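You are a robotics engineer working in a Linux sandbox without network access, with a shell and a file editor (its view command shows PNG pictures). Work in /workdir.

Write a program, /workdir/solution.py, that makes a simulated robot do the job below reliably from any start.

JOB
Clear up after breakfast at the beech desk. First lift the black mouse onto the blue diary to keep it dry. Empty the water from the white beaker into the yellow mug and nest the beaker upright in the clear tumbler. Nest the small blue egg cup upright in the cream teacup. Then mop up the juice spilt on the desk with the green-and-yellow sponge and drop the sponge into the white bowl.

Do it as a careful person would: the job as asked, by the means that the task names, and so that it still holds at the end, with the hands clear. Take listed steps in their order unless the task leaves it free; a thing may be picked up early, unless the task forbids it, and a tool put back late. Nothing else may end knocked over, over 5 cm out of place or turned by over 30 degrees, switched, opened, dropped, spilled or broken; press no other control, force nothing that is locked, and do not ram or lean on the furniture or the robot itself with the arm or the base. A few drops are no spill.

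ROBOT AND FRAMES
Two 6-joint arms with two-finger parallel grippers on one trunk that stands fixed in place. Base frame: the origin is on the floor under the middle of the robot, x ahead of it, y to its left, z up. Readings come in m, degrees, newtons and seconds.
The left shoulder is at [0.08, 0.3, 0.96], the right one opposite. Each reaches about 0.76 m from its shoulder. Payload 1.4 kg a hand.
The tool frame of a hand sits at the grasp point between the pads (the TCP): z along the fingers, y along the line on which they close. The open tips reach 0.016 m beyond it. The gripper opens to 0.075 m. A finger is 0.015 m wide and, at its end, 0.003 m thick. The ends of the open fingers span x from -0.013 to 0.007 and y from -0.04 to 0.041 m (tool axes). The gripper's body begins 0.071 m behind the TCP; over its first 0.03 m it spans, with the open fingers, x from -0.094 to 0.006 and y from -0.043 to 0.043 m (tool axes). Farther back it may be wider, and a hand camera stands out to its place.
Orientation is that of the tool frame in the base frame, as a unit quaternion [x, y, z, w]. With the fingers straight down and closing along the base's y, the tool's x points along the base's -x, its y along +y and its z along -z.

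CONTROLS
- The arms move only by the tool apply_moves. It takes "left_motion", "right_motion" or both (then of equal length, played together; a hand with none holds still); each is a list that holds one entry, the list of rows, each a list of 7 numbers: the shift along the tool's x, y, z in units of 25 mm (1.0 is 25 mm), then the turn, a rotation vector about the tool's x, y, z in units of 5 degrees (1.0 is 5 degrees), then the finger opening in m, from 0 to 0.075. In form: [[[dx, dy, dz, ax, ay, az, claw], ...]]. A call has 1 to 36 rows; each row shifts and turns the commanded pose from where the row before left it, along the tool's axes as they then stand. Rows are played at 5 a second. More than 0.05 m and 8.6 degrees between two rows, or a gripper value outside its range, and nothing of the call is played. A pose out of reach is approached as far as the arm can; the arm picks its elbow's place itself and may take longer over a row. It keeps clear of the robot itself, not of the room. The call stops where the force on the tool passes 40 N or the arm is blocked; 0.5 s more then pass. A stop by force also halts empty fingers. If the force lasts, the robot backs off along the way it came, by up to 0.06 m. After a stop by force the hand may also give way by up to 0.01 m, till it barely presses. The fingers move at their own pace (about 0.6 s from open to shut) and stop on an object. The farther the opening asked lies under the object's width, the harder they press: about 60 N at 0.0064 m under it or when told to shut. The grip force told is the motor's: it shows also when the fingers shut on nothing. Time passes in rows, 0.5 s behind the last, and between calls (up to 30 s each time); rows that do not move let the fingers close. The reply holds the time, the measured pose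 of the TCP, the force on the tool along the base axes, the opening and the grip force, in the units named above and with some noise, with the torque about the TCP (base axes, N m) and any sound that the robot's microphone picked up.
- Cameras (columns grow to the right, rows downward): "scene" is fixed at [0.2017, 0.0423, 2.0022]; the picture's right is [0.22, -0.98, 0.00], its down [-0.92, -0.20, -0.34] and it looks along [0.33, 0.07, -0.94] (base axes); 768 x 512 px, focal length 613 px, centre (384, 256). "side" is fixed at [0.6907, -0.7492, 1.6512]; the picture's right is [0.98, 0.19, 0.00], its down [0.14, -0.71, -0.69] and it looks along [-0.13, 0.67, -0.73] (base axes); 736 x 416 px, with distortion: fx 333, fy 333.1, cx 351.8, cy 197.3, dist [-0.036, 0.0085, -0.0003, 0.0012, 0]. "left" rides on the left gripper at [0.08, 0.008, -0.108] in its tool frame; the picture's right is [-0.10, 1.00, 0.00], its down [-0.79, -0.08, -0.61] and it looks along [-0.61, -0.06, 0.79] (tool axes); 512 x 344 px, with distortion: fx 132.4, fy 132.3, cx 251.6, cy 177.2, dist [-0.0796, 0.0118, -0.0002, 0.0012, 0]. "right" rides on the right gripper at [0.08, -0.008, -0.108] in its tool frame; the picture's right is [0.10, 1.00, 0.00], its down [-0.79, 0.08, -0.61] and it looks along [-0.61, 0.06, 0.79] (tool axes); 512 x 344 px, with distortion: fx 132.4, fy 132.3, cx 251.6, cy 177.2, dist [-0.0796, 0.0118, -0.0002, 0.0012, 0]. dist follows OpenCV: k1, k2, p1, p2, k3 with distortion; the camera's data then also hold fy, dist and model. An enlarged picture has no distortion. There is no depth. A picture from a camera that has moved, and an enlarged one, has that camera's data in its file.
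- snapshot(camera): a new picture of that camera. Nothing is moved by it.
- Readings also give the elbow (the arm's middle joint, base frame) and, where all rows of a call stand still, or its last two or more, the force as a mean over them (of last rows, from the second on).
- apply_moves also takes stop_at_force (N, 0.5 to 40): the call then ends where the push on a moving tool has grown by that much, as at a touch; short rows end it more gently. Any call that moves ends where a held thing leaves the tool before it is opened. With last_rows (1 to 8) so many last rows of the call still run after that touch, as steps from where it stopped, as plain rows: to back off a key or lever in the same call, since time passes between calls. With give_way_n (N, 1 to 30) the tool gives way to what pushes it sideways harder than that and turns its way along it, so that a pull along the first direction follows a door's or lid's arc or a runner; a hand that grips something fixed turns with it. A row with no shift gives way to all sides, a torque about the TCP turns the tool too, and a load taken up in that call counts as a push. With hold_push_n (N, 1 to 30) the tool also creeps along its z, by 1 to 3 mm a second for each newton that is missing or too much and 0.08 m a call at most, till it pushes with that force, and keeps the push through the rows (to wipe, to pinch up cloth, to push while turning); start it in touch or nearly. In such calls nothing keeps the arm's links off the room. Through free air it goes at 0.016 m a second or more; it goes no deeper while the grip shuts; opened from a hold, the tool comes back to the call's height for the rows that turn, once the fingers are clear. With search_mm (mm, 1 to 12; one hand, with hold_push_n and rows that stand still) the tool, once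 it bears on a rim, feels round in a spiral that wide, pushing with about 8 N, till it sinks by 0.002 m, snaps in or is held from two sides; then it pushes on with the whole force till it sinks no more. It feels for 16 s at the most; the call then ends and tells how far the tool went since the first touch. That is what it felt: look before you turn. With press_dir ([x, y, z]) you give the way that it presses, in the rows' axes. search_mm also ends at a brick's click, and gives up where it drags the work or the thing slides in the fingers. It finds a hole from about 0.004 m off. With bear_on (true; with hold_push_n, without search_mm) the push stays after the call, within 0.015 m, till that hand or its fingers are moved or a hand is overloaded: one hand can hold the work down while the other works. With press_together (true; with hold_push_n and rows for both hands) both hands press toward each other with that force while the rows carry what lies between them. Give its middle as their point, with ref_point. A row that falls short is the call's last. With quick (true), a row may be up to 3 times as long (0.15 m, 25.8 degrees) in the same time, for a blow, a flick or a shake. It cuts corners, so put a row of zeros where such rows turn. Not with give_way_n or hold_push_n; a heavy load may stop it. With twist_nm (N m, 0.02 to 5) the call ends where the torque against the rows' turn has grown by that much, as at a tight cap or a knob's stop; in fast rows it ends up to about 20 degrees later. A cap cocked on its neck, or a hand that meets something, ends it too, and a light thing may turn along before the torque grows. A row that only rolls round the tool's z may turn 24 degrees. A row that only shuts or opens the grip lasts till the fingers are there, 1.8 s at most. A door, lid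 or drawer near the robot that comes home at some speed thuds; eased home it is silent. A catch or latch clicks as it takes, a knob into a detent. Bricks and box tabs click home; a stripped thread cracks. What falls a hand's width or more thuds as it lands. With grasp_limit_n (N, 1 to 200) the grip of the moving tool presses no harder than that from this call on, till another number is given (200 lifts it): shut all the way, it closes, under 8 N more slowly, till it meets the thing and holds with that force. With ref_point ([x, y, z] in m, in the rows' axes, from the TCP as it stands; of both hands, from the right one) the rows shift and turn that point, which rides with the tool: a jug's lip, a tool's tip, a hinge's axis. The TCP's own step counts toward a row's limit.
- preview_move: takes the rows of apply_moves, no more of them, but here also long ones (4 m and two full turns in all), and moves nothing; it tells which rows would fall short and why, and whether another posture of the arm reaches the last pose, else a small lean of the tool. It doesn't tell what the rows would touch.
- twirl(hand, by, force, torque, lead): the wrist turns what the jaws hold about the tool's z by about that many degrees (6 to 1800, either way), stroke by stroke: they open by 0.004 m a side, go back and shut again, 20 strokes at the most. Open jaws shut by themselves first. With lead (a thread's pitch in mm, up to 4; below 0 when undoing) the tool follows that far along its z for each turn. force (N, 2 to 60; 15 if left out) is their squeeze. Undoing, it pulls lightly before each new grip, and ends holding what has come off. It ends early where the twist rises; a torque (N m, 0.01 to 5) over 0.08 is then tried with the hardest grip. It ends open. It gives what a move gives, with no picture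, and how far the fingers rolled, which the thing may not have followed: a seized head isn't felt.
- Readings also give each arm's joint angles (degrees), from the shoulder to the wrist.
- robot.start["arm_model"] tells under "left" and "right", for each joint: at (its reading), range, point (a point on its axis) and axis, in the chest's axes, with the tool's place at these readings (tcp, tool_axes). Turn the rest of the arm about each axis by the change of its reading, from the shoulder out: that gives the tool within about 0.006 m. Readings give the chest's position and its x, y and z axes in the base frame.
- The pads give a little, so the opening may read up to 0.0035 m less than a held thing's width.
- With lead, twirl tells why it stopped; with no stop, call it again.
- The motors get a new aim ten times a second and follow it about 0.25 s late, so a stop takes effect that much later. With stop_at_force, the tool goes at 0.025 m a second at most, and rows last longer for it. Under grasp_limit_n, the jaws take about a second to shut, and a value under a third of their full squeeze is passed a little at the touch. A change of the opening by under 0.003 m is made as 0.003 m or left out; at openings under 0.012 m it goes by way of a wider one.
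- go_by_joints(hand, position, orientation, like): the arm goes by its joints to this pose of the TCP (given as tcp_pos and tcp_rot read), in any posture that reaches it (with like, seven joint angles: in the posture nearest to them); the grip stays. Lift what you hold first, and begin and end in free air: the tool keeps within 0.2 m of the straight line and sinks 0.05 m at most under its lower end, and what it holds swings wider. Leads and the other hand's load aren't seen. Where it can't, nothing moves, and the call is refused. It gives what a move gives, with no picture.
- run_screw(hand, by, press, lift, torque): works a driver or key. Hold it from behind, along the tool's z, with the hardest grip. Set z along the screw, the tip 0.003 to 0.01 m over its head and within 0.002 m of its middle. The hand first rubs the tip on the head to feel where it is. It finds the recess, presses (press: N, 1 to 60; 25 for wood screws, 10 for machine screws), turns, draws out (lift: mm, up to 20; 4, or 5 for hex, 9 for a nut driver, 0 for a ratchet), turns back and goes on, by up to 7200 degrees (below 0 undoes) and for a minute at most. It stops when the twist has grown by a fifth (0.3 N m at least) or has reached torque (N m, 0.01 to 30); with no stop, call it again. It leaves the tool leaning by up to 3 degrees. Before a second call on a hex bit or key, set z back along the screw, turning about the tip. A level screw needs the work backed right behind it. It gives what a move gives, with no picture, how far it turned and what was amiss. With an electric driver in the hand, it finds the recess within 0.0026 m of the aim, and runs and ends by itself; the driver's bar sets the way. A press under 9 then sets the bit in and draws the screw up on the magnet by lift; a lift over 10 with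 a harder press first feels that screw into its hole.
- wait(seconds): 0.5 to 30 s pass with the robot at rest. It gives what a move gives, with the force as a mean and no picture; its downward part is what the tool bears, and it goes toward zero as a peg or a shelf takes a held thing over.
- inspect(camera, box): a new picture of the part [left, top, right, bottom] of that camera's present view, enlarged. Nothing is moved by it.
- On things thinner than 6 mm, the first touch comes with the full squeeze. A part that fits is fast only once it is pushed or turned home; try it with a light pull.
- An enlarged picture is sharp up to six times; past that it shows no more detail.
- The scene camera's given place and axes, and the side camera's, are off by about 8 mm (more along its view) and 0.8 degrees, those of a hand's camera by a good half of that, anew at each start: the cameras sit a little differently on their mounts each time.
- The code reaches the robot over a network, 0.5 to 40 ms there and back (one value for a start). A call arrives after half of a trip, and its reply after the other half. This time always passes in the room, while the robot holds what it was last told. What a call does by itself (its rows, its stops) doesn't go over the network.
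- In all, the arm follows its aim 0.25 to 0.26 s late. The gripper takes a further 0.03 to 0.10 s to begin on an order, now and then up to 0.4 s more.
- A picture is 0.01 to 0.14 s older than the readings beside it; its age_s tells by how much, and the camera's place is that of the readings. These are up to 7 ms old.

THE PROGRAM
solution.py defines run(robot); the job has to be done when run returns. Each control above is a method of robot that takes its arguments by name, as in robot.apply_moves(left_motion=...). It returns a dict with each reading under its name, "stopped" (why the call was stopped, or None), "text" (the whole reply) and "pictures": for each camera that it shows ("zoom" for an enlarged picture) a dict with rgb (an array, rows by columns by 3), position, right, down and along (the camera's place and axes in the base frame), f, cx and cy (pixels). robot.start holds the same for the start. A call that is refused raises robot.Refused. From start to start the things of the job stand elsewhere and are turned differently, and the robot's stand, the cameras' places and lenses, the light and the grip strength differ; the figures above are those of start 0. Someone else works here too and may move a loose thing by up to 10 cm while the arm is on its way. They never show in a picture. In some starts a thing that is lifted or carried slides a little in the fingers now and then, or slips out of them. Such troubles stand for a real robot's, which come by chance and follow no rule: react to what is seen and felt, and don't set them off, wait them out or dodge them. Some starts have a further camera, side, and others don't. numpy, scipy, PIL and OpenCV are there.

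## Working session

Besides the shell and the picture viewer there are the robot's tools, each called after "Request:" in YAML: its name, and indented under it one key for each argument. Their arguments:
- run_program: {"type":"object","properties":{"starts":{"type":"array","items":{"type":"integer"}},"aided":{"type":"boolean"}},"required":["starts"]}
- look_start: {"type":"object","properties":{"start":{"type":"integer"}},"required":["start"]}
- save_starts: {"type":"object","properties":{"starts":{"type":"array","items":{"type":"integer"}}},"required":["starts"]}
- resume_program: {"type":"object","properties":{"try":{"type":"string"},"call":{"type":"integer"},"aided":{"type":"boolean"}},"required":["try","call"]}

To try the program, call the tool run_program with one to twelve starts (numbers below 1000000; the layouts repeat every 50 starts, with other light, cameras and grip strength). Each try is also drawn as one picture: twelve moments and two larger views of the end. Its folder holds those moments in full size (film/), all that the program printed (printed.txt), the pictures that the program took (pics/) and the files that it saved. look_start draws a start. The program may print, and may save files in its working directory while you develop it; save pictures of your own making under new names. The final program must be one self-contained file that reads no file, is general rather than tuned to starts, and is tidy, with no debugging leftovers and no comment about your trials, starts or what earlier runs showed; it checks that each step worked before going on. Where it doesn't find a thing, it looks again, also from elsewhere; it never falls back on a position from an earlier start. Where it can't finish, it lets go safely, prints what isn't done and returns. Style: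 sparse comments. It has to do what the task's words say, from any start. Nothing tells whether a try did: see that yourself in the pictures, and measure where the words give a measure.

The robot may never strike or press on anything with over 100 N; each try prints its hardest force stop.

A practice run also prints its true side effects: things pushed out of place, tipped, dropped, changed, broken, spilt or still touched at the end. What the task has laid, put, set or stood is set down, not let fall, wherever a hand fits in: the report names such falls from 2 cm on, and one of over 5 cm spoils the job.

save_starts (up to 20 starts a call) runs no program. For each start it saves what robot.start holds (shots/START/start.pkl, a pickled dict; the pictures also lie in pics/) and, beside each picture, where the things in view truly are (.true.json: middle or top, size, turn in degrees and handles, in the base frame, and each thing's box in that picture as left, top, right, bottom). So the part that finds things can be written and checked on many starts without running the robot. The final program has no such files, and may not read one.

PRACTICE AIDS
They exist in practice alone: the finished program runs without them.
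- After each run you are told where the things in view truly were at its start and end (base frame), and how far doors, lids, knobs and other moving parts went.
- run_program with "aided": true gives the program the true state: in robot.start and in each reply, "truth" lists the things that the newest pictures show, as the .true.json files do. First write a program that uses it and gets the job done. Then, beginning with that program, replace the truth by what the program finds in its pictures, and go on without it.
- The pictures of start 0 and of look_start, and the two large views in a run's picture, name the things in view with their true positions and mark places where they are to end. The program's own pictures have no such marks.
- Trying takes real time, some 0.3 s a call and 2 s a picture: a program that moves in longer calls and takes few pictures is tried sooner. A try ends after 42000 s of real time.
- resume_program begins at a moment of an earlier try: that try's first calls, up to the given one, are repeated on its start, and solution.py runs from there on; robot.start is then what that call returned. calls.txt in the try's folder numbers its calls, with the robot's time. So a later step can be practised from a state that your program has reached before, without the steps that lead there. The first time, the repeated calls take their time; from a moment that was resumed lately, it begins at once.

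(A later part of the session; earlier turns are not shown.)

```bash
cd /workdir; cat lib/plain.py; cat tools/relocate.py; wc -l src/*
```

```text
"surveys of any run from its pics/ folder"
from dev import *
import json,os
def _load(j):
    d=json.load(open(j)); d['rgb']=cv2.imread(j[:-4]+'png')[...,::-1]; return d
def plain_surveys(run):
    out=[]; cam=json.load(open(run+'/pics/000_scene.json'))
    for j in sorted(glob.glob(run+'/pics/*.json'),key=lambda f:int(os.path.basename(f).split('_')[0])):
        if 'true' in j or os.path.basename(j).startswith('000'): continue
        d=json.load(open(j))
        if j.endswith('_scene.json'): out.append([j])
        elif j.endswith('_zoom.json') and out and d['position'][2]>1.8 and d['along'][2]<-.85: out[-1].append(j)
    for s in out:
        vs=[View({**cam,**_load(j)}) for j in s]; yield os.path.basename(s[0])[:3],[v for v in vs if v.f<vs[0].f*3.2]
import sys,time
sys.path.insert(0,'/workdir/lib')
from plain import *
_l=Finder.likeliest; seen=[]
def lk(s,tries,others,before,least):
    if tries and tries[0][1].name in TOPPLED:
        r=_l(s,tries,others,before,0); seen.append('%s%.2f'%(tries[0][1].name[8],r[0])) if r[0]>.6 else 0
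        return r if r[0]>least else (least,None)
    return _l(s,tries,others,before,least)
Finder.likeliest=lk
def one(run,step):
    J=Job.__new__(Job); J.hands=[]; J.scene=Scene(); J.at_first=lift=None; out=[]
    for i,(tag,views) in enumerate(plain_surveys(run)):
        if i%step: continue
        if lift is None:
            F=Finder(plan_view(views)); lift=F.height_error(list(J.locate(F,{}).values()))
        seen.clear()
        F=Finder(plan_view(views,lift)); J.scene.edge=J.scene.edge or F.front_edge(); J.scene.hosts={}; T=J.scene.things=J.locate(F,{})
        J.scene.view=F.view; J.scene.clutter=F.clutter(list(T.values()),J.scene.edge); J.at_first=J.at_first or copy.copy(J.scene)
        out.append(''.join(('G' if n in J.scene.hosts else 'u' if n in T else 'T' if 'toppled '+n in T else '-') for n in('beaker','egg cup'))+''.join(seen))
    print(run[5:],*out,flush=True)
for run in sys.argv[2:]: one(run,int(sys.argv[1]))
    67 src/a_base.py
   137 src/b_shapes.py
   302 src/c_view.py
   122 src/d_arm.py
   311 src/e_survey.py
   297 src/f_hand.py
   361 src/g_plan.py
   550 src/h_job.py
  2147 total
```

```bash
cd /workdir; cat src/h_job.py
```

```text
# ---------------------------------------------------------------- the job

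HOSTS = {"mouse": "diary", "beaker": "tumbler", "egg cup": "teacup", "sponge": "bowl"}
RELAY = 40.0
FEW_DROPS = 60


class Job:
    def __init__(self, robot):
        self.robot = robot
        self.offsets = Offsets()
        self.hands = [Hand(robot, name, self.offsets) for name in ("left", "right")]
        self.scene = Scene()
        self.lift = self.at_first = None
        self.puddle = self.wet = None
        self.plainest = 0.25
        self.rounds = self.water_rounds = 0
        self.poured = self.spilt = self.made_way = False
        self.worst_pour = 12.0
        self.doubts, self.covering = [], []

    # -- seeing

    def zoom(self, camera, box):
        return self.robot.inspect(camera=camera, box=[int(v) for v in box])["pictures"]["zoom"]

    def overhead(self):
        """The overhead camera's whole view, and enlarged ones of the desk."""
        view, tiles = View(self.robot.snapshot(camera="scene")["pictures"]["scene"]), []
        x, y = grid(np.arange(0.46, 0.79, 0.02), np.arange(-0.6, 0.7, 0.02))
        seen = view.project(np.c_[x, y, 0 * x + DESK + 0.04])
        for corner in np.array(grid(range(3), range(3))).T * view.size * 0.325:
            if np.all((seen > corner + 8) & (seen < corner + view.size * 0.35 - 8), 1).any():
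                tiles.append(View(self.zoom("scene", np.r_[corner, corner + view.size * 0.35])))
        return [view, *tiles]

    def survey(self):
        """Draws the hands back and finds everything from above."""
        for hand in self.hands:
            self.park(hand)
        views = self.overhead()
        if self.lift is None:
            finder = Finder(plan_view(views))
            self.lift = finder.height_error(list(self.locate(finder, {}).values()))
        finder = Finder(plan_view(views, self.lift))
        scene, before = self.scene, self.scene.things
        scene.hosts = {}
        scene.things = self.locate(finder, {})
        self.doubts = [name for name in self.doubts if name in before and name in scene.things
                       and norm(before[name].p - scene.things[name].p) < 0.01]
        scene.view, scene.edge = finder.view, scene.edge or finder.front_edge()
        scene.clutter = finder.clutter(list(scene.things.values()), scene.edge)
        self.at_first = self.at_first or copy.copy(scene)
        self.find_puddle(finder)
        if self.rounds and self.wet is None:
            self.wet = self.left_over(views[0])

    def locate(self, finder, known):
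        """Adds what the finder sees to the things already known."""
        found = dict(known)
        held = [hand.held.name for hand in self.hands if hand.held]
        for name in NAMES:
            if name not in [TOPPLED.get(other, other) for other in (*held, *found)]:
                value, guest = finder.guest(name, found.get(HOSTS.get(name)))
                before = self.scene.things.get(name)
                thing = finder.find(name, list(found.values()), value, before, self.at_first) or guest
                self.scene.hosts.pop(name, None)
                if thing:
                    found[thing.name] = thing
                    if thing is guest:
                        self.scene.hosts[name] = HOSTS[name]
        for name in HANDLE:
            if name in found and name not in known:
                found[name].handle = finder.handle(found[name], list(found.values()))
        return found

    def find_puddle(self, finder):
        plain, points = finder.puddle(list(self.scene.things.values()), self.scene.edge)
        if plain > self.plainest and not self.rounds:
            self.plainest, self.puddle, self.wet = plain, points, points

    def puddle_found(self):
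        return self.plainest > 0.55 or self.rounds > 0

    def left_over(self, whole):
        """What a much enlarged overhead picture shows to be left of the puddle."""
        middle = self.puddle.mean(0)
        corner = np.clip(whole.project(middle) - whole.size / 12, 0, whole.size * 5 / 6)
        view = View(self.zoom("scene", np.r_[corner, corner + whole.size / 6]))
        view.raw = cv2.GaussianBlur(view.raw, (0, 0), 1.2)
        wet = Finder(plan_view([view], self.lift)).wet(list(self.scene.things.values()), self.scene.edge)
        return wet[norm(wet - middle) < norm(self.puddle - middle).max() + 0.025]

    def seek(self, found):
        """Looks over the desk with the hands' cameras till found() holds."""
        for y, hand in itertools.product((0.3, 0.1, 0.5), self.hands):
            if found():
                break
            if hand.held is None:
                self.get_ready(hand)
                place = np.array([0.56, hand.side * y, 1.03])
                hand.travel(self.scene, (place, tool(hand.outward(place), 38)), self.pace(hand), must=True)
                finder = Finder(plan_view([self.look(hand, check=False)]))
                self.scene.things = self.locate(finder, self.scene.things)
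                if not self.puddle_found():
                    self.find_puddle(finder)
                self.park(hand)
        return found()

    def need(self, name):
        thing = self.seek(lambda: self.scene.things.get(name) or self.scene.things.get("toppled " + name))
        if thing is None:
            raise Hopeless("the %s is not to be seen" % name)
        return thing

    def hand_view(self, hand):
        """The hand camera's picture, placed in tool axes, with the hand itself masked."""
        view = tool_view(self.zoom(hand.name, WIDE_BOX), *hand.read)
        view.p = view.p + hand.mount
        for block in hand_blocks(hand.width):
            paint(view, view.hidden, block)
        return view

    def look_at_load(self, hand, view):
        """Finds how the held thing lies in the fingers: about as before, unless a slide fits much better."""
        best = 0.45, hand.held
        for scale, doubt in ((0.25, 0.0), (1.3, 0.1)):
            seen = copy.copy(view)
            spread = np.diag(np.square([0.006 * scale, 0.001, 0.006 * scale, 0.04 * scale, 0.12 * scale, 0.05 * scale]))
            fit(seen, [hand.held], {}, spread, np.zeros(3), start=search(seen, [hand.held], spread, np.zeros(3)))
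            share, size = agreement(seen, [hand.held]).get(hand.held.name, (0, 0))
            if share - doubt > best[0] and size > 20:
                back = view.R @ seen.R.T
                best = share, hand.held.moved(view.p + back @ (hand.held.p - seen.p), back @ hand.held.R)
            if best[0] > 0.85:
                break
        hand.held = best[1]

    def look(self, hand, focus=None, load=True, check=True):
        """Finds the hand's true pose from the things in its picture, and checks that they have stayed."""
        view = self.hand_view(hand)
        if hand.held:
            if load:
                self.look_at_load(hand, view)
            for piece in hand.held.pieces():
                paint(view, view.hidden, piece)
            view.hidden = cv2.dilate(view.hidden, disc(3))
        spread = self.offsets.fade(hand, hand.q)
        p, R = hand.pose
        place, axes = p + R @ view.p, R @ view.R
        view.p, view.R = place, axes
        things = [thing.moved() for thing in self.scene.things.values()]
        loose = {thing.name: np.array([0.001, 0.001, 0, 0, 0, 0 if thing.name in CUPS else 0.015]) for thing in things}
        for name in loose:
            if name == focus:
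                loose[name] *= 2.5
            elif name in self.scene.hosts:
                loose[name] = np.array([0.005] * 3 + [0.08] * 3)
        _, left = fit(view, things, loose, spread, p, start=search(view, things, spread, p))
        shares = agreement(view, things)
        for thing in things if check else ():
            share, size = shares.get(thing.name, (1, 0))
            if thing.name == focus:
                amiss = share < (0.55, 0.3, 0)[self.doubts.count(focus)]
            else:
                settled = thing.name in (*self.doubts, *self.scene.hosts, *self.scene.hosts.values())
                amiss = share < 0.2 and norm((thing.p - p)[:2]) < 0.13 and not settled
            if amiss and size > 22:
                self.doubts.append(thing.name)
                raise Trouble("the %s is not where it was" % thing.name)
        if sum(share * min(size, 60) for share, size in shares.values()) > 25:
            rotation = view.R @ axes.T
            self.offsets.learn(hand, hand.q, np.r_[view.p - rotation @ (place - p) - p, turn_of(rotation)], left)
            for thing in things:
                if thing.name == focus and shares.get(focus, (0, 0))[0] > 0.4:
                    self.scene.things[focus] = thing
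        return view

    def get_ready(self, hand):
        """Finds where the hand's camera sits, and roughly where the hand is."""
        if hand.mount is not None:
            return
        places = np.array([[0.45, hand.side * y, 0.925] for y in np.arange(0.14, 0.5, 0.03)])
        behind = places[:, None] * [1, 1, 0] + [[x, y, DESK] for x in (0.07, 0.11) for y in (-0.08, 0.08)]
        dark = self.scene.things.get("mouse")
        order = np.abs(np.abs(places[:, 1]) - 0.32) - (10 * np.minimum(gap(dark, behind).min(1), 0.04) if dark else 0)
        best = 0, np.zeros(3)
        for k in np.argsort(order)[:6:2]:
            hand.move((places[k], tool(0, 5)), speed=0.22)
            error, share = mount_error(tool_view(self.zoom(hand.name, FINGER_BOX), *hand.read), hand.width)
            best = max(best, (share, error), key=lambda pair: pair[0])
            if share > 0.6:
                break
        hand.mount = best[1]
        hand.move((np.array([0.53, hand.side * 0.24, 1.0]), tool(-8 * hand.side, 30)), speed=0.22)
        self.look(hand, check=False)

    # -- moving

    def park(self, hand):
        p, R = hand.pose
        goal = np.array([0.3, hand.side * 0.3, 0.96]), tool(0, 15)
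        if hand.held:
            R = about(2, -bearing(np.cross(R[:, 1], UP))) @ R
            places = np.array([[x, hand.side * 0.32, 0.97] for x in np.arange(0.31, 0.45, 0.02)])
            goal = places[np.argmax(np.minimum(hand.joints(places, R)[1], 8))], R
        if norm(p - goal[0]) < 0.04:
            return
        if self.scene.view is None:
            hand.move(goal, speed=0.22)
        else:
            hand.travel(self.scene, goal, self.pace(hand), must=True)

    def pace(self, hand):
        if hand.held is None:
            return 0.22
        return 0.09 if hand.held.name == "beaker" and not self.poured else 0.15

    def approach(self, hand, aim, focus):
        """Brings the hand to aim(), with a look on the way if that leads down between things."""
        poses = hand.free_route(self.scene, aim())
        if way_length(*poses[-2:]) > 0.025:
            hand.move(*poses[:-1], speed=self.pace(hand))
            self.look(hand, focus)
            poses = poses[-1:]
        hand.move(*poses[:-1], aim(), speed=min(self.pace(hand), 0.12 if len(poses) == 1 else 1))
        self.look(hand, focus)

    def line_up(self, hand, aim, focus, within=(0.004, 0.002, 0.005), inside=False, there=False):
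        """Goes to aim() till a look finds the hand there: within so much ahead, aside and in height."""
        for count in range(4):
            if count or not there:
                hand.move(aim(), speed=0.07)
            self.look(hand, focus, load=not inside, check=not inside)
            (p, R), goal = hand.pose, aim()[0]
            miss = np.abs((goal - p) @ about(2, bearing(np.cross(R[:, 1], UP)))) / within
            if miss.max() < 1:
                break
        if miss.max() > 3:
            raise Trouble("the %s hand does not get to its place" % hand.name)

    def following(self, name, p, R):
        """A pose that goes along with a thing as looks find it more exactly."""
        first = self.scene.things.get(name)

        def aim(lift=0.0):
            if first is None:
                return p + UP * lift, R
            now = self.scene.things[name]
            rotation = now.R @ first.R.T
            return now.p + rotation @ (p - first.p) + UP * lift, rotation @ R
        return aim

    def nudge(self, hand, name, opening, poses):
        aim = self.following(name, *poses[0])
        hand.opening = opening
        self.approach(hand, lambda: aim(0.035), name)
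        self.line_up(hand, aim, name, (0.005, 0.004, 0.005))
        shift = aim()[0] - poses[0][0]
        hand.move((poses[1][0] + shift, poses[1][1]), speed=0.04, pressing=True)
        hand.move(*[(p + shift, R) for p, R in poses[2:]], speed=0.07, pressing=True)
        hand.rise(0.06)

    def easiest(self, scene, name, later, may_nudge=True):
        plans = [(*taking(hand, scene, scene.things[name], later, may_nudge), hand) for hand in self.hands]
        return min(plans, key=lambda plan: plan[0])

    def take(self, name, later):
        """Picks a thing up, so that what comes later is easy. Returns the hand."""
        for hand in self.hands:
            if hand.mount is None:
                self.get_ready(hand)
                self.park(hand)
        for tries_left in range(5, -1, -1):
            self.need(name)
            cost, grip, nudge, hand = self.easiest(self.scene, name, later, tries_left > 0)
            if cost > 10 and self.make_way(name, later, cost):
                continue
            if cost >= NO / 2:
                raise Hopeless("no hand gets at the %s" % name)
            if grip:
                self.grasp(hand, name, *grip)
                return hand
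            self.nudge(hand, name, *nudge)
            self.survey()
        raise Hopeless("the %s stays awkward to take" % name)

    def make_way(self, name, later, cost):
        """Moves the egg cup aside if it stands where the hand has to go."""
        thing, cup = self.scene.things[name], self.scene.things.get("egg cup")
        if self.made_way or cup in (None, thing) or cup.name in self.scene.hosts or norm(cup.p - thing.p) > 0.22:
            return False
        easier, _, _, hand = self.easiest(self.scene.without(cup.name), name, later)
        if easier > cost - 8 or self.easiest(self.scene, cup.name, lambda *_: 0)[0] > 7:
            return False
        radius, angle = grid(np.arange(0, 0.17, 0.02), hand.outward(thing.p) + np.arange(120, 241, 10))
        self.set_aside(self.take(cup.name, lambda *_: 0), cup.p, thing.p + level(angle) * radius[:, None])
        self.made_way = True
        self.survey()
        return True

    def grasp(self, hand, name, p, R):
        aim = self.following(name, p, R)
        hand.opening = opening_for(name)
        self.approach(hand, lambda: aim(HOVER), name)
        for _ in range(3):
            self.line_up(hand, lambda: aim(0.032), name)
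            hand.move(aim(), speed=0.07, pressing=True)
            if hand.pose[0][2] < aim()[0][2] + 0.008:
                break
            hand.rise(0.025, 0.07)
        else:
            raise Trouble("the fingers do not get down round the %s" % name)
        self.line_up(hand, aim, name, (0.005, 0.003, 0.004), there=True)
        hand.grip(0, grasp_limit_n=GRIP_FORCE[name])
        if hand.width < GRIP_WIDTH[name] * (0.4 if name == "sponge" else 0.8):
            raise Trouble("the fingers missed the %s" % name)
        hand.held, hand.held_width = in_hand(self.scene.things.pop(name), *hand.pose), hand.width
        hand.held.p[1] -= (hand.held.p - hand.held.R[:, 2] * (hand.held.p @ hand.held.R[:, 2]))[1]
        hand.first_held = hand.held.moved()
        self.scene.hosts.pop(name, None)
        hand.rise(HOVER - 0.005, 0.06)
        self.look(hand, check=False)
        if hand.has_slid():
            p, R = hand.pose
            hand.move((p - UP * max(hand.carried().p[2] - DESK + 0.002, 0), R), speed=0.04, pressing=True)
            self.release(hand, opening_for(name))
            raise Trouble("the %s slid in the fingers" % name)

    def release(self, hand, opening):
        thing, hand.held = hand.carried(), None
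        self.scene.things[thing.name] = thing
        hand.grip(opening)
        hand.rise(0.06, 0.08)
        hand.opening = OPEN

    def put(self, hand, host):
        """Stands the held thing on or in a host and lets go."""
        cost, over, _, _ = placing(hand, self.scene, hand.held, host)
        if cost > NO / 2:
            raise Trouble("the %s is out of reach" % host.name)
        self.approach(hand, self.following(host.name, *over), host.name)
        host = self.scene.things.get(host.name, host)
        cost, over, there, short = placing(hand, self.scene, hand.held, host, hand.pose[1])
        if cost > NO / 2:
            raise Trouble("the hand does not fit by the %s" % host.name)
        seat = self.following(host.name, *hand.carried_at(there))

        def aim(lift):
            return hand_pose(hand.held, *seat(lift))

        clear, snug = over[0][2] - there[0][2], host.name in ("teacup", "tumbler")
        within = (0.003, 0.003, 0.005) if snug else (0.006, 0.006, 0.006)
        self.line_up(hand, lambda: aim(clear - 0.008), host.name, within)
        if snug and clear > 0.045:
            self.line_up(hand, lambda: aim(0.02), host.name, within, inside=True)
        hand.move(aim(0 if short else -0.003), speed=0.05, pressing=True)
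        if host.name == "tumbler" and self.in_puddle(host):
            self.slide_clear(hand, self.scene.things[host.name])
        self.release(hand, hand.width + 0.011 if snug else OPEN)

    def in_puddle(self, thing):
        return self.puddle is not None and norm(self.puddle - thing.p).min() < 0.036

    def slide_clear(self, hand, cup):
        """Slides a cup out of the puddle, by the thing that is held inside it."""
        shift = way_out(hand, self.scene, cup, self.puddle)
        if shift is not None:
            p, R = hand.pose
            for beyond in (0.006, 0.002):
                hand.move((p + shift + beyond * unit(shift), R), speed=0.03, pressing=True)
            self.scene.things[cup.name] = cup.moved(cup.p + shift)

    def set_aside(self, hand, toward, avoid=()):
        avoid = np.array([*avoid, *(() if self.puddle is None else self.puddle[::7])])
        spot = parking_spot(hand, self.scene, hand.held, toward, avoid)[1]
        if spot is None:
            raise Trouble("there is no room to put the %s down" % hand.held.name)
        self.put(hand, spot)

    def stand_up(self, cup):
        """Stands a toppled cup upright or, where the hand cannot turn so far, lays it down the other way round."""
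        if TOPPLED[cup.name] == "beaker" and not self.poured:
            self.poured = self.spilt = True
        hand = self.take(cup.name, lambda *holding: righting(*holding, cup.p)[0])
        hand.held = hand.first_held = righting(hand, self.scene, hand.held, cup.p)[1]
        self.set_aside(hand, cup.p)

    def pour(self, hand, plan):
        def poses():
            p, R = pour_poses(hand.held, self.scene.things["mug"], *plan)
            # The soft arm rises as the beaker gets lighter.
            return list(zip(p - UP * RELIEF[:, None], R))

        self.approach(hand, lambda: poses()[0], "mug")
        self.line_up(hand, lambda: poses()[0], "mug", (0.005, 0.005, 0.007))
        if hand.has_slid():
            self.set_aside(hand, hand.pose[0])
            raise Trouble("the beaker slid in the fingers")
        try:
            hand.move(poses()[1], speed=0.1)
            self.look(hand, "mug")
            hand.move(*poses()[2:], speed=0.04)
            for _ in range(3):
                self.robot.wait(seconds=1.5)
                self.look(hand, check=False)
                self.poured = hand.carried().R[2, 2] < np.cos(np.radians(TILTS[-1] - 7))
                if self.poured:
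                    break
                hand.move(poses()[-1], speed=0.06)
        finally:
            if hand.held:
                tilt = np.degrees(np.arccos(hand.carried().R[2, 2]))
                hand.move(*poses()[:max(np.sum(TILTS < tilt - 5), 1)][::-1], speed=0.2)
        if not self.poured:
            raise Trouble("the beaker did not tip far enough")

    def wipe(self, hand, points):
        R, ends = strokes(hand, self.scene, points)

        def at(place, height):
            return hand_pose(hand.held, place + UP * height, R)

        for first, last in ends:
            self.approach(hand, functools.partial(at, first, 0.025), None)
            beyond = 0.005 * unit(last - first)
            for place in (first, last + beyond, first - beyond):
                hand.move(at(place, -0.008), speed=0.04, pressing=True)
            hand.rise(0.03, 0.06)

    def still_wet(self):
        return self.puddle is None or self.wet is None or len(self.wet) > 0

    def mop(self, hand):
        """Mops up the juice, and then any water that has splashed and is more than a few drops."""
        self.covering = [name for name, thing in self.scene.things.items() if self.in_puddle(thing)]
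        while self.still_wet() and self.rounds < 5:
            self.rounds += 1
            self.wipe(hand, self.wet)
            self.wet = None
            self.survey()
        while self.water_rounds < 2 and "mug" in self.scene.things:
            self.water_rounds += 1
            things = self.scene.things
            splash = Finder(self.scene.view).splash(list(things.values()), self.scene.edge, things["mug"].p)
            if len(splash) < FEW_DROPS:
                break
            self.wipe(hand, splash)
            self.survey()

    # -- the steps

    def effort(self, hand, scene, held):
        """The cost of what is still to be done with a held thing; it is high if the other hand has to take over."""
        cost = min(placing(hand, scene, held, scene.things[HOSTS[held.name]])[0], RELAY)
        if held.name == "beaker" and not self.poured:
            cost += min(pouring(hand, scene, held, scene.things["mug"])[0], self.worst_pour + 8)
        return cost

    def advance(self, name):
        """Takes a thing, uses it and puts it in its place, as far as one hand can."""
        self.need(HOSTS[name])
        to_pour = name == "beaker" and not self.poured
        if to_pour:
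            self.need("mug")
        if name == "sponge":
            self.seek(self.puddle_found)
        hand = next((hand for hand in self.hands if hand.held), None)
        if hand is None and self.need(name).name in TOPPLED:
            return self.stand_up(self.need(name))
        hand = hand or self.take(name, self.effort)
        if hand.held.name != name:
            return self.set_aside(hand, hand.pose[0])
        if to_pour:
            cost, plan = pouring(hand, self.scene, hand.held, self.need("mug"))
            if cost > self.worst_pour:
                self.worst_pour *= 3
                return self.set_aside(hand, self.need("mug").p * [1, 0, 1])
            self.pour(hand, plan)
        if name == "sponge" and self.puddle is not None:
            self.mop(hand)
        host = self.need(HOSTS[name])
        if placing(hand, self.scene, hand.held, host)[0] > NO / 2:
            return self.set_aside(hand, host.p * [1, 0, 1])
        return self.put(hand, host)

    def recover(self):
        """After a trouble: empty fingers open, and a low hand rises."""
        for hand in self.hands:
            if hand.held and hand.width < 0.55 * hand.held_width:
                hand.held = None
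            with contextlib.suppress(Trouble, self.robot.Refused):
                if hand.held is None and hand.width < 0.07:
                    hand.grip(hand.opening or OPEN)
                if hand.pose[0][2] < DESK + 0.1:
                    hand.rise(0.045, 0.06)
                hand.opening = hand.opening if hand.held else OPEN

    def step(self, name):
        """Goes on till the overhead picture shows the thing in its place. Returns what is amiss, if anything."""
        amiss, self.doubts, fresh = "it did not stay there", [], self.scene.view is not None
        for _ in range(8):
            try:
                if not fresh:
                    self.survey()
                fresh = False
                if not any(hand.held for hand in self.hands):
                    self.need(name)
                    if self.scene.hosts.get(name) == HOSTS[name]:
                        return None
                self.advance(name)
            except Exception as trouble:
                amiss = str(trouble)
                self.recover()
                if isinstance(trouble, Hopeless):
                    break
        self.let_go()
        return amiss

    def let_go(self):
        """Sets down whatever is still held, and draws the hands back."""
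        for hand in self.hands:
            for _ in range(3):
                try:
                    if hand.held:
                        self.set_aside(hand, hand.pose[0])
                    self.survey()
                    break
                except Exception:
                    self.recover()

    def run(self):
        reasons = {name: self.step(name) for name in HOSTS}
        undone = ["the %s is not on or in the %s (%s)" % (name, host, reasons[name] or "it is no longer seen there")
                  for name, host in HOSTS.items() if self.scene.hosts.get(name) != host]
        if not self.poured:
            undone.append("the beaker is not emptied")
        if self.spilt:
            undone.append("the beaker fell over before its water was in the mug")
        if self.still_wet():
            undone.append("the juice is not all mopped up")
        undone += ["juice may be left under the %s" % name for name in self.covering]
        undone += ["the %s is still in the hand" % hand.held.name for hand in self.hands if hand.held]
        print("Not done: " + "; ".join(undone) if undone else "All done.")


def run(robot):
    Job(robot).run()
```

```bash
cd /workdir; cat src/g_plan.py
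```

```text
# ---------------------------------------------------------------- planning

TIP_HEIGHT = {"mouse": 0.008, "beaker": 0.07, "egg cup": 0.037, "sponge": 0.01,
              "toppled beaker": 0.012, "toppled egg cup": 0.007}
GRIP_FORCE = with_toppled({"mouse": 30, "beaker": 45, "egg cup": 20, "sponge": 12})
GRIP_WIDTH = with_toppled({"mouse": 0.064, "beaker": 0.063, "egg cup": 0.048, "sponge": 0.05})
FLOOR = {"diary": 0.02, "tumbler": 0.012, "teacup": 0.007, "bowl": 0.021, "spot": 0.0}
DROPS = np.r_[0:0.0161:0.002, 0.019, 0.024, 0.03, 0.037]
HOVER = 0.055
PRESS, SLIP, AGAIN = 0.012, 0.88, 25
SHUT, PIVOT = 0.005, np.array([-0.022, 0.007, 0])
TILTS = np.array([0, 15, 30, 45, 60, 75, 90, 106.0])
LIP_SHORT = np.array([0.052, 0.032, 0.02, 0.016, 0.015, 0.014, 0.013, 0.012])
LIP_HIGH = np.array([0.035, 0.05, 0.045, 0.031, 0.022, 0.016, 0.013, 0.012])
RELIEF = 0.009 * ramp(TILTS, 55, 95)
LIPS = np.r_[-90:-29:7.5, 30:91:7.5]
SOLE = np.array([0.038, 0.013])


def tip_drop(R, width=OPEN):
    """How far the fingers reach below the TCP."""
    balls, fingers = hand_points(width, 1)
    return np.max(balls[:fingers, 3] - R[..., 2, :] @ balls[:fingers, :3].T, -1)


def in_hand(thing, p, R):
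    axes = about(2, bearing(np.cross(R[:, 1], UP))) if thing.name in CUPS else thing.R
    return thing.moved(R.T @ (thing.p - p), R.T @ axes)


def hand_pose(held, p, R):
    """The tool's poses that put the held thing at these poses."""
    axes = R @ held.R.T
    return p - axes @ held.p, axes


def opening_for(name):
    return min(GRIP_WIDTH[name] + 0.015, OPEN) if name in TOPPLED else OPEN


def centred(hand, thing, p, R):
    """Shifts poses along the closing line till both open fingers keep as far from the thing, and tells how far."""
    balls, fingers = hand_points(opening_for(thing.name), hand.side)
    gaps = gap(thing, p[:, None] + balls[:fingers, :3] @ R.swapaxes(1, 2)) - balls[:fingers, 3]
    first, second = gaps.reshape(len(p), 2, -1).min(2).T
    return p + unit(R[:, :, 1] * [1, 1, 0]) * (first - second)[:, None] / 2, (first + second) / 2


def grips(hand, scene, thing):
    """Ways to take a thing from above, the easiest of each lean: cost, place of the TCP, tool axes."""
    if thing.name in CUPS:
        pitch, bank, heading = grid(np.arange(5, 76, 5.0), [0.0], hand.outward(thing.p) + np.arange(-84, 85, 7))
        cost = 0.5 * ((heading - hand.outward(thing.p)) / 60) ** 2
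    else:
        banks = np.arange(-18, 19, 6.0) if thing.name in TOPPLED else np.arange(-10, 11, 5.0)
        pitch, bank, flip, skew = grid(np.arange(-20, 66, 5.0), banks, [0, 180], np.arange(-8, 9, 4))
        heading = thing.yaw + flip + skew
        cost = 2 * (bank / 10) ** 2 + (skew / 8) ** 2
    R, opening = tool(heading, pitch, bank), opening_for(thing.name)
    p = thing.p + UP * (tip_drop(R, opening) + TIP_HEIGHT[thing.name] - 0.003 * ramp(np.abs(bank), 0, 10))[:, None]
    if thing.name == "beaker":
        # Held by the fingers' ends, it pours past them.
        p -= level(heading) * 0.007 * ramp(pitch, 20, 50)[:, None]
    if thing.name in TOPPLED:
        p += thing.R[:, 0] * 0.02 - level(heading) * 0.01
    if thing.name not in CUPS:
        p, room = centred(hand, thing, p, R)
        cost += 5 * ramp(room, 0.005, 0.003) ** 2 + NO * (room < 0.003)
    cost += ((pitch - (55 if thing.name == "beaker" else 30)) / 20) ** 2
    for lift, weight in ((HOVER, 0.5), (0, 1), (HOVER / 2, 0.5)):
        ok = cost < NO
        cost[ok] += weight * hand.strain(scene, p[ok] + UP * lift, R[ok], opening, touch=[thing.name])
    best = {}
    for k in np.argsort(cost):
        if cost[k] < NO / 2:
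            from_mouth = thing.name in TOPPLED and R[k, :, 0] @ thing.R[:, 0] > 0
            best.setdefault((pitch[k], bank[k], from_mouth), (float(cost[k]), p[k], R[k]))
    return list(best.values())


def placing(hand, scene, held, host, near=None):
    """The easiest way to stand the held thing on or in its host: cost, and the tool's poses over it and there."""
    spot = host.p + UP * FLOOR[host.name]
    drops, shifts, leans = DROPS if host.name in CUPS else [0.0], [0.0], [0.0]
    if host.name == "diary":
        shifts = np.arange(-0.02, 0.051, 0.01)
    if host.name == "bowl":
        drops, leans = DROPS[::3], [0.0, 9.0, 18.0, 27.0]
    yaw, short, shift, lean = grid(np.arange(0, 360, 6.0), drops, shifts, leans)
    along = host.R[:, 0] * np.sign(host.R[:, 0] @ scene.edge[1])
    spots = spot + along * shift[:, None] + UP * (short + 0.045 * np.sin(np.radians(lean)))[:, None]
    p, R = hand_pose(held, spots, turn(level(hand.outward(spot) - 90) * np.radians(lean)[:, None]) @ about(2, yaw))
    lift = host.top[2] + 0.02 - spot[2] - short
    cost = 6 * (short / 0.015) ** 2 + ((shift - 0.015 * (host.name == "diary")) / 0.04) ** 2 + (lean / 4.5) ** 2
    cost += 0.5 * (wrap(np.degrees(np.arctan2(-R[:, 0, 1], R[:, 1, 1])) - hand.outward(spot)) / 60) ** 2
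    if host.name == "diary":
        cost += 6 * np.sin(np.radians(yaw - host.yaw)) ** 2
    if held.name in TOPPLED:
        # It can be stood up by an arm that is near and that its mouth points to.
        ways = [(spot - hand.chain.base * [1, side, 1])[:2] for side in (1, -1)]
        cost += np.min([np.abs(wrap(yaw - bearing(-way))) / 3 + max(norm(way) - 0.52, 0) / 0.008 for way in ways], 0)
    if near is not None:
        cost += 20 * norm(R[:, :, 1] - near[:, 1])
    width = GRIP_WIDTH[held.name]
    cost += 0.5 * hand.strain(scene, p + UP * lift[:, None], R, width, held)
    ok = cost < NO / 2
    if ok.any():
        opened = min(width + 0.006, OPEN)
        cost[ok] += hand.strain(scene, p[ok], R[ok], opened, hollow=[host.name], wanted=(0.004, 0.02, 1))
    k = np.argmin(cost)
    return float(cost[k]), (p[k] + UP * lift[k], R[k]), (p[k], R[k]), float(short[k])


def pour_poses(held, mug, toward, lip, extra):
    """The tool's poses as the beaker tips toward a heading over a point of its rim, which stays by the mug."""
    toward, lip = np.asarray(toward)[..., None], np.asarray(lip)[..., None]
    R = about(2, toward) @ about(1, TILTS) @ about(2, -lip)
    spot = mug.top - level(toward) * LIP_SHORT[:, None] + UP * (LIP_HIGH + extra)[..., None]
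    rim = level(lip) * held.radius + UP * held.height
    return hand_pose(held, spot - (R @ rim[..., None])[..., 0], R)


def pouring(hand, scene, held, mug):
    """The easiest way to empty the held beaker into the mug: cost, and the arguments for pour_poses."""
    toward, lip = grid(np.arange(0, 360, 10.0), LIPS)
    ok = hand.joints(*pour_poses(held, mug, toward, lip, 0))[1].min(1) > 0
    if not ok.any():
        return NO, None
    toward, lip, extras = toward[ok], lip[ok], np.array([0, 0.008, 0.016, 0.026, 0.04, 0.06])
    costs = np.array([hand.strain(scene, *pour_poses(held, mug, toward, lip, extra), GRIP_WIDTH["beaker"], held,
                                  wanted=(0.012, 0.018, 0.008)) + (extra / np.where(TILTS > 20, 0.025, 0.06)) ** 2
                      for extra in extras])
    by_fingers = np.interp(np.abs(lip), [30, 45, 60, 70, 80, 90], [1, 0, 1, 3.5, 14, 35])
    total = costs.min(0).mean(1) + costs.min(0).max(1) + by_fingers
    k = np.argmin(total)
    return float(total[k]), (toward[k], lip[k], extras[costs[:, k].argmin(0)])


def best_grip(hand, scene, thing, later, to_beat=NO / 2):
    """The grip that is easiest together with what comes later: cost, place of the TCP, tool axes."""
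    best = to_beat, None, None
    others = scene.without(thing.name)
    for cost, p, R in grips(hand, scene, thing):
        if cost < best[0]:
            cost += later(hand, others, in_hand(thing, p, R))
            best = min(best, (cost, p, R), key=lambda grip: grip[0])
    return best


def free_spots(scene, thing, spots, yaws):
    """How far the thing would keep from the others and from the desk's edge at these places."""
    points = spots[:, None] + surface_points(thing.name) @ about(2, yaws).swapaxes(1, 2)
    return np.minimum(scene.gaps(points, [thing.name]).min(1), (spots - scene.edge[0]) @ scene.edge[1] - 0.035)


def presses(hand, scene, thing, opening):
    """Ways to set the fingertips on top of a thing: their costs, places of the TCP and tool axes."""
    pitch, skew = grid(np.arange(10, 71, 5.0), np.arange(-180, 180, 7.5))
    R = tool(thing.yaw + skew, pitch)
    toe = 0.015 * R[:, :, 2] + 0.003 * R[:, :, 0]
    p = thing.p - toe * [1, 1, 0] + UP * (thing.height + tip_drop(R))[:, None]
    sideways = opening / 2 * np.abs(np.cos(np.radians(skew)))
    cost = 2 * hand.strain(scene, p + UP * 0.03, R, opening, touch=[thing.name]) + ((pitch - 30) / 30) ** 2
    cost += 3 * ramp(sideways, 0.012, 0.02) ** 2 + NO * (sideways > 0.02)
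    return cost[cost < NO], p[cost < NO], R[cost < NO]


def crowding(scene, thing, spots, yaws):
    """The cost of pushing a thing past the others, along ways given step by step."""
    room = np.array([free_spots(scene, thing, *step) for step in zip(spots, yaws)])
    least = np.minimum.accumulate(room[1:])
    return 8 * np.maximum(1 - least / 0.025, 0) ** 2 + NO * (least < np.minimum(room[0], 0.012) - 0.002)


def prospect(hand, scene, thing, later):
    """The cost of taking a thing from a new place, or of nudging it again: the less, the nearer and straighter."""
    crosswise = wrap(hand.outward(thing.p) - thing.yaw, 180)
    again = AGAIN + (crosswise / 30) ** 2 + max(norm((thing.p - hand.chain.base)[:2]) - 0.55, 0) / 0.01
    return best_grip(hand, scene.adding(thing), thing, later, again)[0]


def dragging(hand, scene, thing, later, to_beat):
    """A way to turn and draw a soft thing, pressed with the fingertips, to where it is easier to take.

    Returns the cost, the opening and the tool's poses, the first of them clear of the thing.
    """
    others, outward = scene.without(thing.name), hand.outward(thing.p)
    crosswise = wrap(outward - thing.yaw, 180)
    twist, near, aside = grid(np.arange(-75, 76, 15.0), [0, 0.02, 0.04, 0.07, 0.1], np.arange(-0.06, 0.061, 0.03))
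    shift = level(outward + 90) * aside[:, None] - level(outward) * near[:, None]
    steps = np.linspace(0, 1, 9)
    cost = (twist / 60) ** 2 + norm(shift) / 0.05
    cost += crowding(scene, thing, thing.p + shift * steps[:, None, None], thing.yaw + twist * steps[:, None])[-1]
    guess = cost + (wrap(crosswise - twist, 180) / 30) ** 2 + norm((thing.p + shift - hand.chain.base)[:, :2]) / 0.02
    options = [(opening, *presses(hand, scene, thing, opening)) for opening in (0.056, 0.03)]

    best = to_beat, None, None
    for k in np.argsort(guess)[:90]:
        turns, then = about(2, twist[k] * steps), None
        for opening, start, p, R in options:
            total = cost[k] + start + (opening < 0.04) * (1 + (twist[k] / 20) ** 2)
            worth = total < best[0]
            if not worth.any():
                continue
            places = thing.p + shift[k] * steps[:, None] + np.einsum("sij,nj->nsi", turns, p[worth] - thing.p)
            axes = turns @ R[worth][:, None]
            strain = hand.strain(others, places - UP * 0.006, axes, opening, wanted=(0.016, 0.035, 1))
            total = total[worth] + strain.max(1)
            i = np.argmin(total)
            if total[i] < best[0] and then is None:
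                there = thing.moved(thing.p + SLIP * shift[k], about(2, SLIP * twist[k]) @ thing.R)
                then = prospect(hand, scene, there, later)
            if then is not None and total[i] + then < best[0]:
                poses = [(places[i, 0] + UP * PRESS, axes[i, 0]), *zip(places[i] - UP * PRESS, axes[i])]
                best = total[i] + then, opening, poses
    return best


def fingers_beside(hand, mouse, angle, R):
    """Places of the TCP where shut fingers just touch the mouse at an angle of its outline, how far short of
    that point their tips stay, and the direction away from it."""
    half = PIECES[mouse.name][0].max(0) * [1, 1, 0]
    balls, fingers = hand_points(SHUT, hand.side)
    out, standoffs = mouse.R @ unit(half[[1, 0, 2]] * level(angle)), np.arange(0, 0.021, 0.002)
    touch = mouse.p + mouse.R @ (half * level(angle))
    p = touch + UP * (0.009 + tip_drop(R, SHUT))[:, None] - 0.014 * R[:, :, 2] * [1, 1, 0]
    tips = p[:, None] + balls[:fingers, :3] @ R.swapaxes(1, 2)
    clear = np.array([(gap(mouse, tips + out * standoff) - balls[:fingers, 3]).min(1) > 0 for standoff in standoffs])
    short = np.where(clear.any(0), standoffs[clear.argmax(0)], 1.0)
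    return p + out * short[:, None], short, out


def turning(hand, scene, thing, later, to_beat):
    """A way to turn the mouse, with shut fingers that push one end round. Returns what dragging returns."""
    outward, twists, best = hand.outward(thing.p), np.arange(0, 91, 10.0), (to_beat, None, None)
    for angle, sense in ((45.0, -1), (135.0, 1), (-45.0, 1), (-135.0, -1)):
        heading, pitch, roll = grid(np.arange(-45, 46, 7.5), np.arange(20, 71, 5.0), np.arange(-90, 91, 30))
        R = tool(outward + heading, pitch) @ about(2, roll)
        ease = ((pitch - 30) / 30) ** 2 + (roll / 90) ** 2 + 0.5 * (heading / 60) ** 2
        p, _, out = fingers_beside(hand, thing, angle, R)
        paths = (p + out * 0.009)[:, None]
        cost = ease + hand.strain(scene, paths + UP * [[0], [0.035]], R[:, None], SHUT, touch=[thing.name]).max(1)
        pivot = thing.p + thing.R @ (PIVOT * np.sign(level(angle)))
        stages = [thing.moved(pivot + T @ (thing.p - pivot), T @ thing.R) for T in about(2, sense * twists)]
        crowded = crowding(scene, thing, [stage.p[None] for stage in stages], [[stage.yaw] for stage in stages])[:, 0]
        then, pushes_away = [], out @ level(outward) < 0
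        for k, stage in enumerate(stages):
            paths, R, ease, cost = (part[cost < best[0]] for part in (paths, R, ease, cost))
            if not len(R):
                break
            p, short, out = fingers_beside(hand, stage, angle, R)
            paths = np.concatenate([paths, p[:, None]], 1)
            strain = hand.strain(scene.adding(stage), p, R, SHUT, touch=[thing.name])
            cost = np.maximum(cost, ease + (short / 0.01) ** 2 + strain)
            then.append(prospect(hand, scene, stage, later))
            then[k] += 15 * (then[k] > AGAIN and pushes_away)
            if k > 1:
                # The fingers slide along it a little, so it turns less than they do.
                outcome = np.interp(k * np.array([0.75, 0.88, 1]), range(k + 1), then).mean()
                total = cost.min() + crowded[k - 1] + k / 6 + outcome
                i = np.argmin(cost)
                if total < best[0]:
                    best = total, SHUT, [(place, R[i]) for place in (*paths[i], p[i] + out * 0.004)]
    return best


def taking(hand, scene, thing, later, may_nudge=True):
    """The easier of a grip and a nudge: the cost, then the grip's pose or else the nudge's opening and poses."""
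    cost, p, R = best_grip(hand, scene, thing, later)
    if may_nudge and cost > 7 and thing.name in ("mouse", "sponge") and norm((thing.p - hand.chain.base)[:2]) < 0.8:
        easier, opening, poses = (turning if thing.name == "mouse" else dragging)(hand, scene, thing, later, cost - 1)
        if poses:
            return easier, None, (opening, poses)
    return cost, (p, R), None


def parking_spot(hand, scene, held, toward, avoid=()):
    """The cost of standing the held thing on a free spot, near one point and clear of others, and that spot."""
    x, y = grid(np.arange(0.06, 0.2, 0.015), np.arange(-0.6, 0.6, 0.015))
    spots = scene.edge[0] + scene.edge[1] * x[:, None] + np.cross(UP, scene.edge[1]) * y[:, None]
    room = scene.gaps(spots + UP * 0.015) - held.radius
    if len(avoid):
        room = np.minimum(room, norm(spots[:, None] - avoid).min(1) - held.radius)
    costs = 30 * norm((spots - toward)[:, :2]) + 10 * ramp(room, 0.06, 0.015) ** 2 + NO * (room < 0.015)
    costs += NO * (norm((spots - hand.chain.base)[:, :2]) > 0.64)
    best = NO / 2, None
    for _ in range(20):
        k = np.argmin(costs)
        if costs[k] < best[0]:
            spot = Thing("spot", spots[k])
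            best = min(best, (costs[k] + placing(hand, scene, held, spot)[0], spot), key=lambda pair: pair[0])
            costs[norm(spots - spot.p) < 0.04] = NO
    return best


def righting(hand, scene, held, toward):
    """The cost of going on with a held, toppled cup, and the thing to set down: the cup upright, or as it lay."""
    cup = held.as_cup()
    axis, across = unit(cup.R[:, 2] * [1, 0, 1]), np.array([0.0, 1.0, 0.0])
    cup = cup.moved(cup.p * [1, 0, 1], np.c_[np.cross(across, axis), across, axis])
    # Held with its foot toward the camera, it would have to be stood from below the desk's top.
    cost = parking_spot(hand, scene, cup, toward)[0] if axis[0] > 0 else NO
    return (cost, cup) if cost < AGAIN else (AGAIN, held)


def way_out(hand, scene, cup, puddle):
    """The shift that takes a cup, with the hand at it, farthest out of the puddle but not out of place; or None."""
    ways = level(np.arange(0, 360, 10.0)) * np.linspace(0, 0.042, 5)[:, None, None]
    p, R = hand.pose
    gain = norm(cup.p + ways[-1] - puddle.mean(0)) - norm(cup.p - puddle.mean(0))
    cost = crowding(scene, cup, cup.p + ways, np.zeros(ways.shape[:2]))[-1] - 500 * gain
    cost += hand.strain(scene.without(cup.name), p + ways, R, hand.width).max(0)
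    return ways[-1, np.argmin(cost)] if cost.min() < 0 else None


def lane_strokes(flat, lanes, stops, cost):
    """Covers points lane by lane from one side: the cost, and each stroke's lane and its first and last stop."""
    runs = [(i, run[cost[i, run] <= 3]) for i in range(len(lanes))
            for run in np.split(np.arange(len(stops)), np.flatnonzero(cost[i] > 3))]
    left, total, found = np.ones(len(flat), bool), 0.0, []
    while left.any() and len(found) < 3:
        options, urge = [], np.exp((flat[left, 0].min() - flat[:, 0]) / 0.02)
        for i, run in runs:
            under = left & (np.abs(flat[:, 0] - lanes[i]) < SOLE[0]) & (len(run) > 0)
            if under.any():
                under &= (flat[:, 1] > stops[run[0]] - SOLE[1]) & (flat[:, 1] < stops[run[-1]] + SOLE[1])
            if under.any():
                ends = np.sort([flat[under, 1].min() + SOLE[1] / 2, flat[under, 1].max() - SOLE[1] / 2])
                ends = np.clip(np.round((ends - stops[0]) / (stops[1] - stops[0])).astype(int), run[0], run[-1])
                effort = cost[i, ends[0]:ends[1] + 1].max() / 3 + ((lanes[i] - flat[:, 0].mean()) / 0.03) ** 2
                options.append((effort - 60 * urge[under].sum() / urge[left].sum(), effort, under, (i, ends)))
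        if not options:
            break
        _, effort, under, stroke = min(options, key=lambda option: option[0])
        left, total = left & ~under, total + effort + 1.5
        found.append(stroke)
    return total + 60 * left.mean(), found


def strokes(hand, scene, wet):
    """Strokes across the held sponge's width that cover the wet points: its axes, and its places at their ends."""
    best = NO, None, []
    for yaw in np.arange(0, 360, 15.0):
        R = about(2, yaw)
        flat = (wet @ R)[:, :2]
        lanes, stops = (np.arange(low - 0.8 * half, high + half, 0.005)
                        for low, high, half in zip(flat.min(0), flat.max(0), SOLE))
        places = np.stack(np.broadcast_arrays(lanes[:, None], stops, DESK), -1) @ R.T
        p, axes = hand_pose(hand.held, places, R)
        if hand.joints(p.mean((0, 1)), axes)[1] < 0:
            continue
        cost = hand.strain(scene, p + UP * 0.02, axes, hand.width, hand.held, wanted=(0.018, 0.025, 0.018))
        cost = np.maximum(cost, hand.strain(scene, p, axes, hand.width, wanted=(0.012, 0.025, 1)))
        cost += 3 * ramp((places - scene.edge[0]) @ scene.edge[1], 0.03, 0) ** 2
        total, found = lane_strokes(flat, lanes, stops, cost)
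        total += (wrap(bearing(np.cross(axes[:, 1], UP)) - hand.outward(wet.mean(0))) / 50) ** 2
        ends = [sorted(places[stroke], key=lambda end: end @ scene.edge[1]) for stroke in found]
        best = min(best, (total, R, ends), key=lambda plan: plan[0])
    return best[1:]
```

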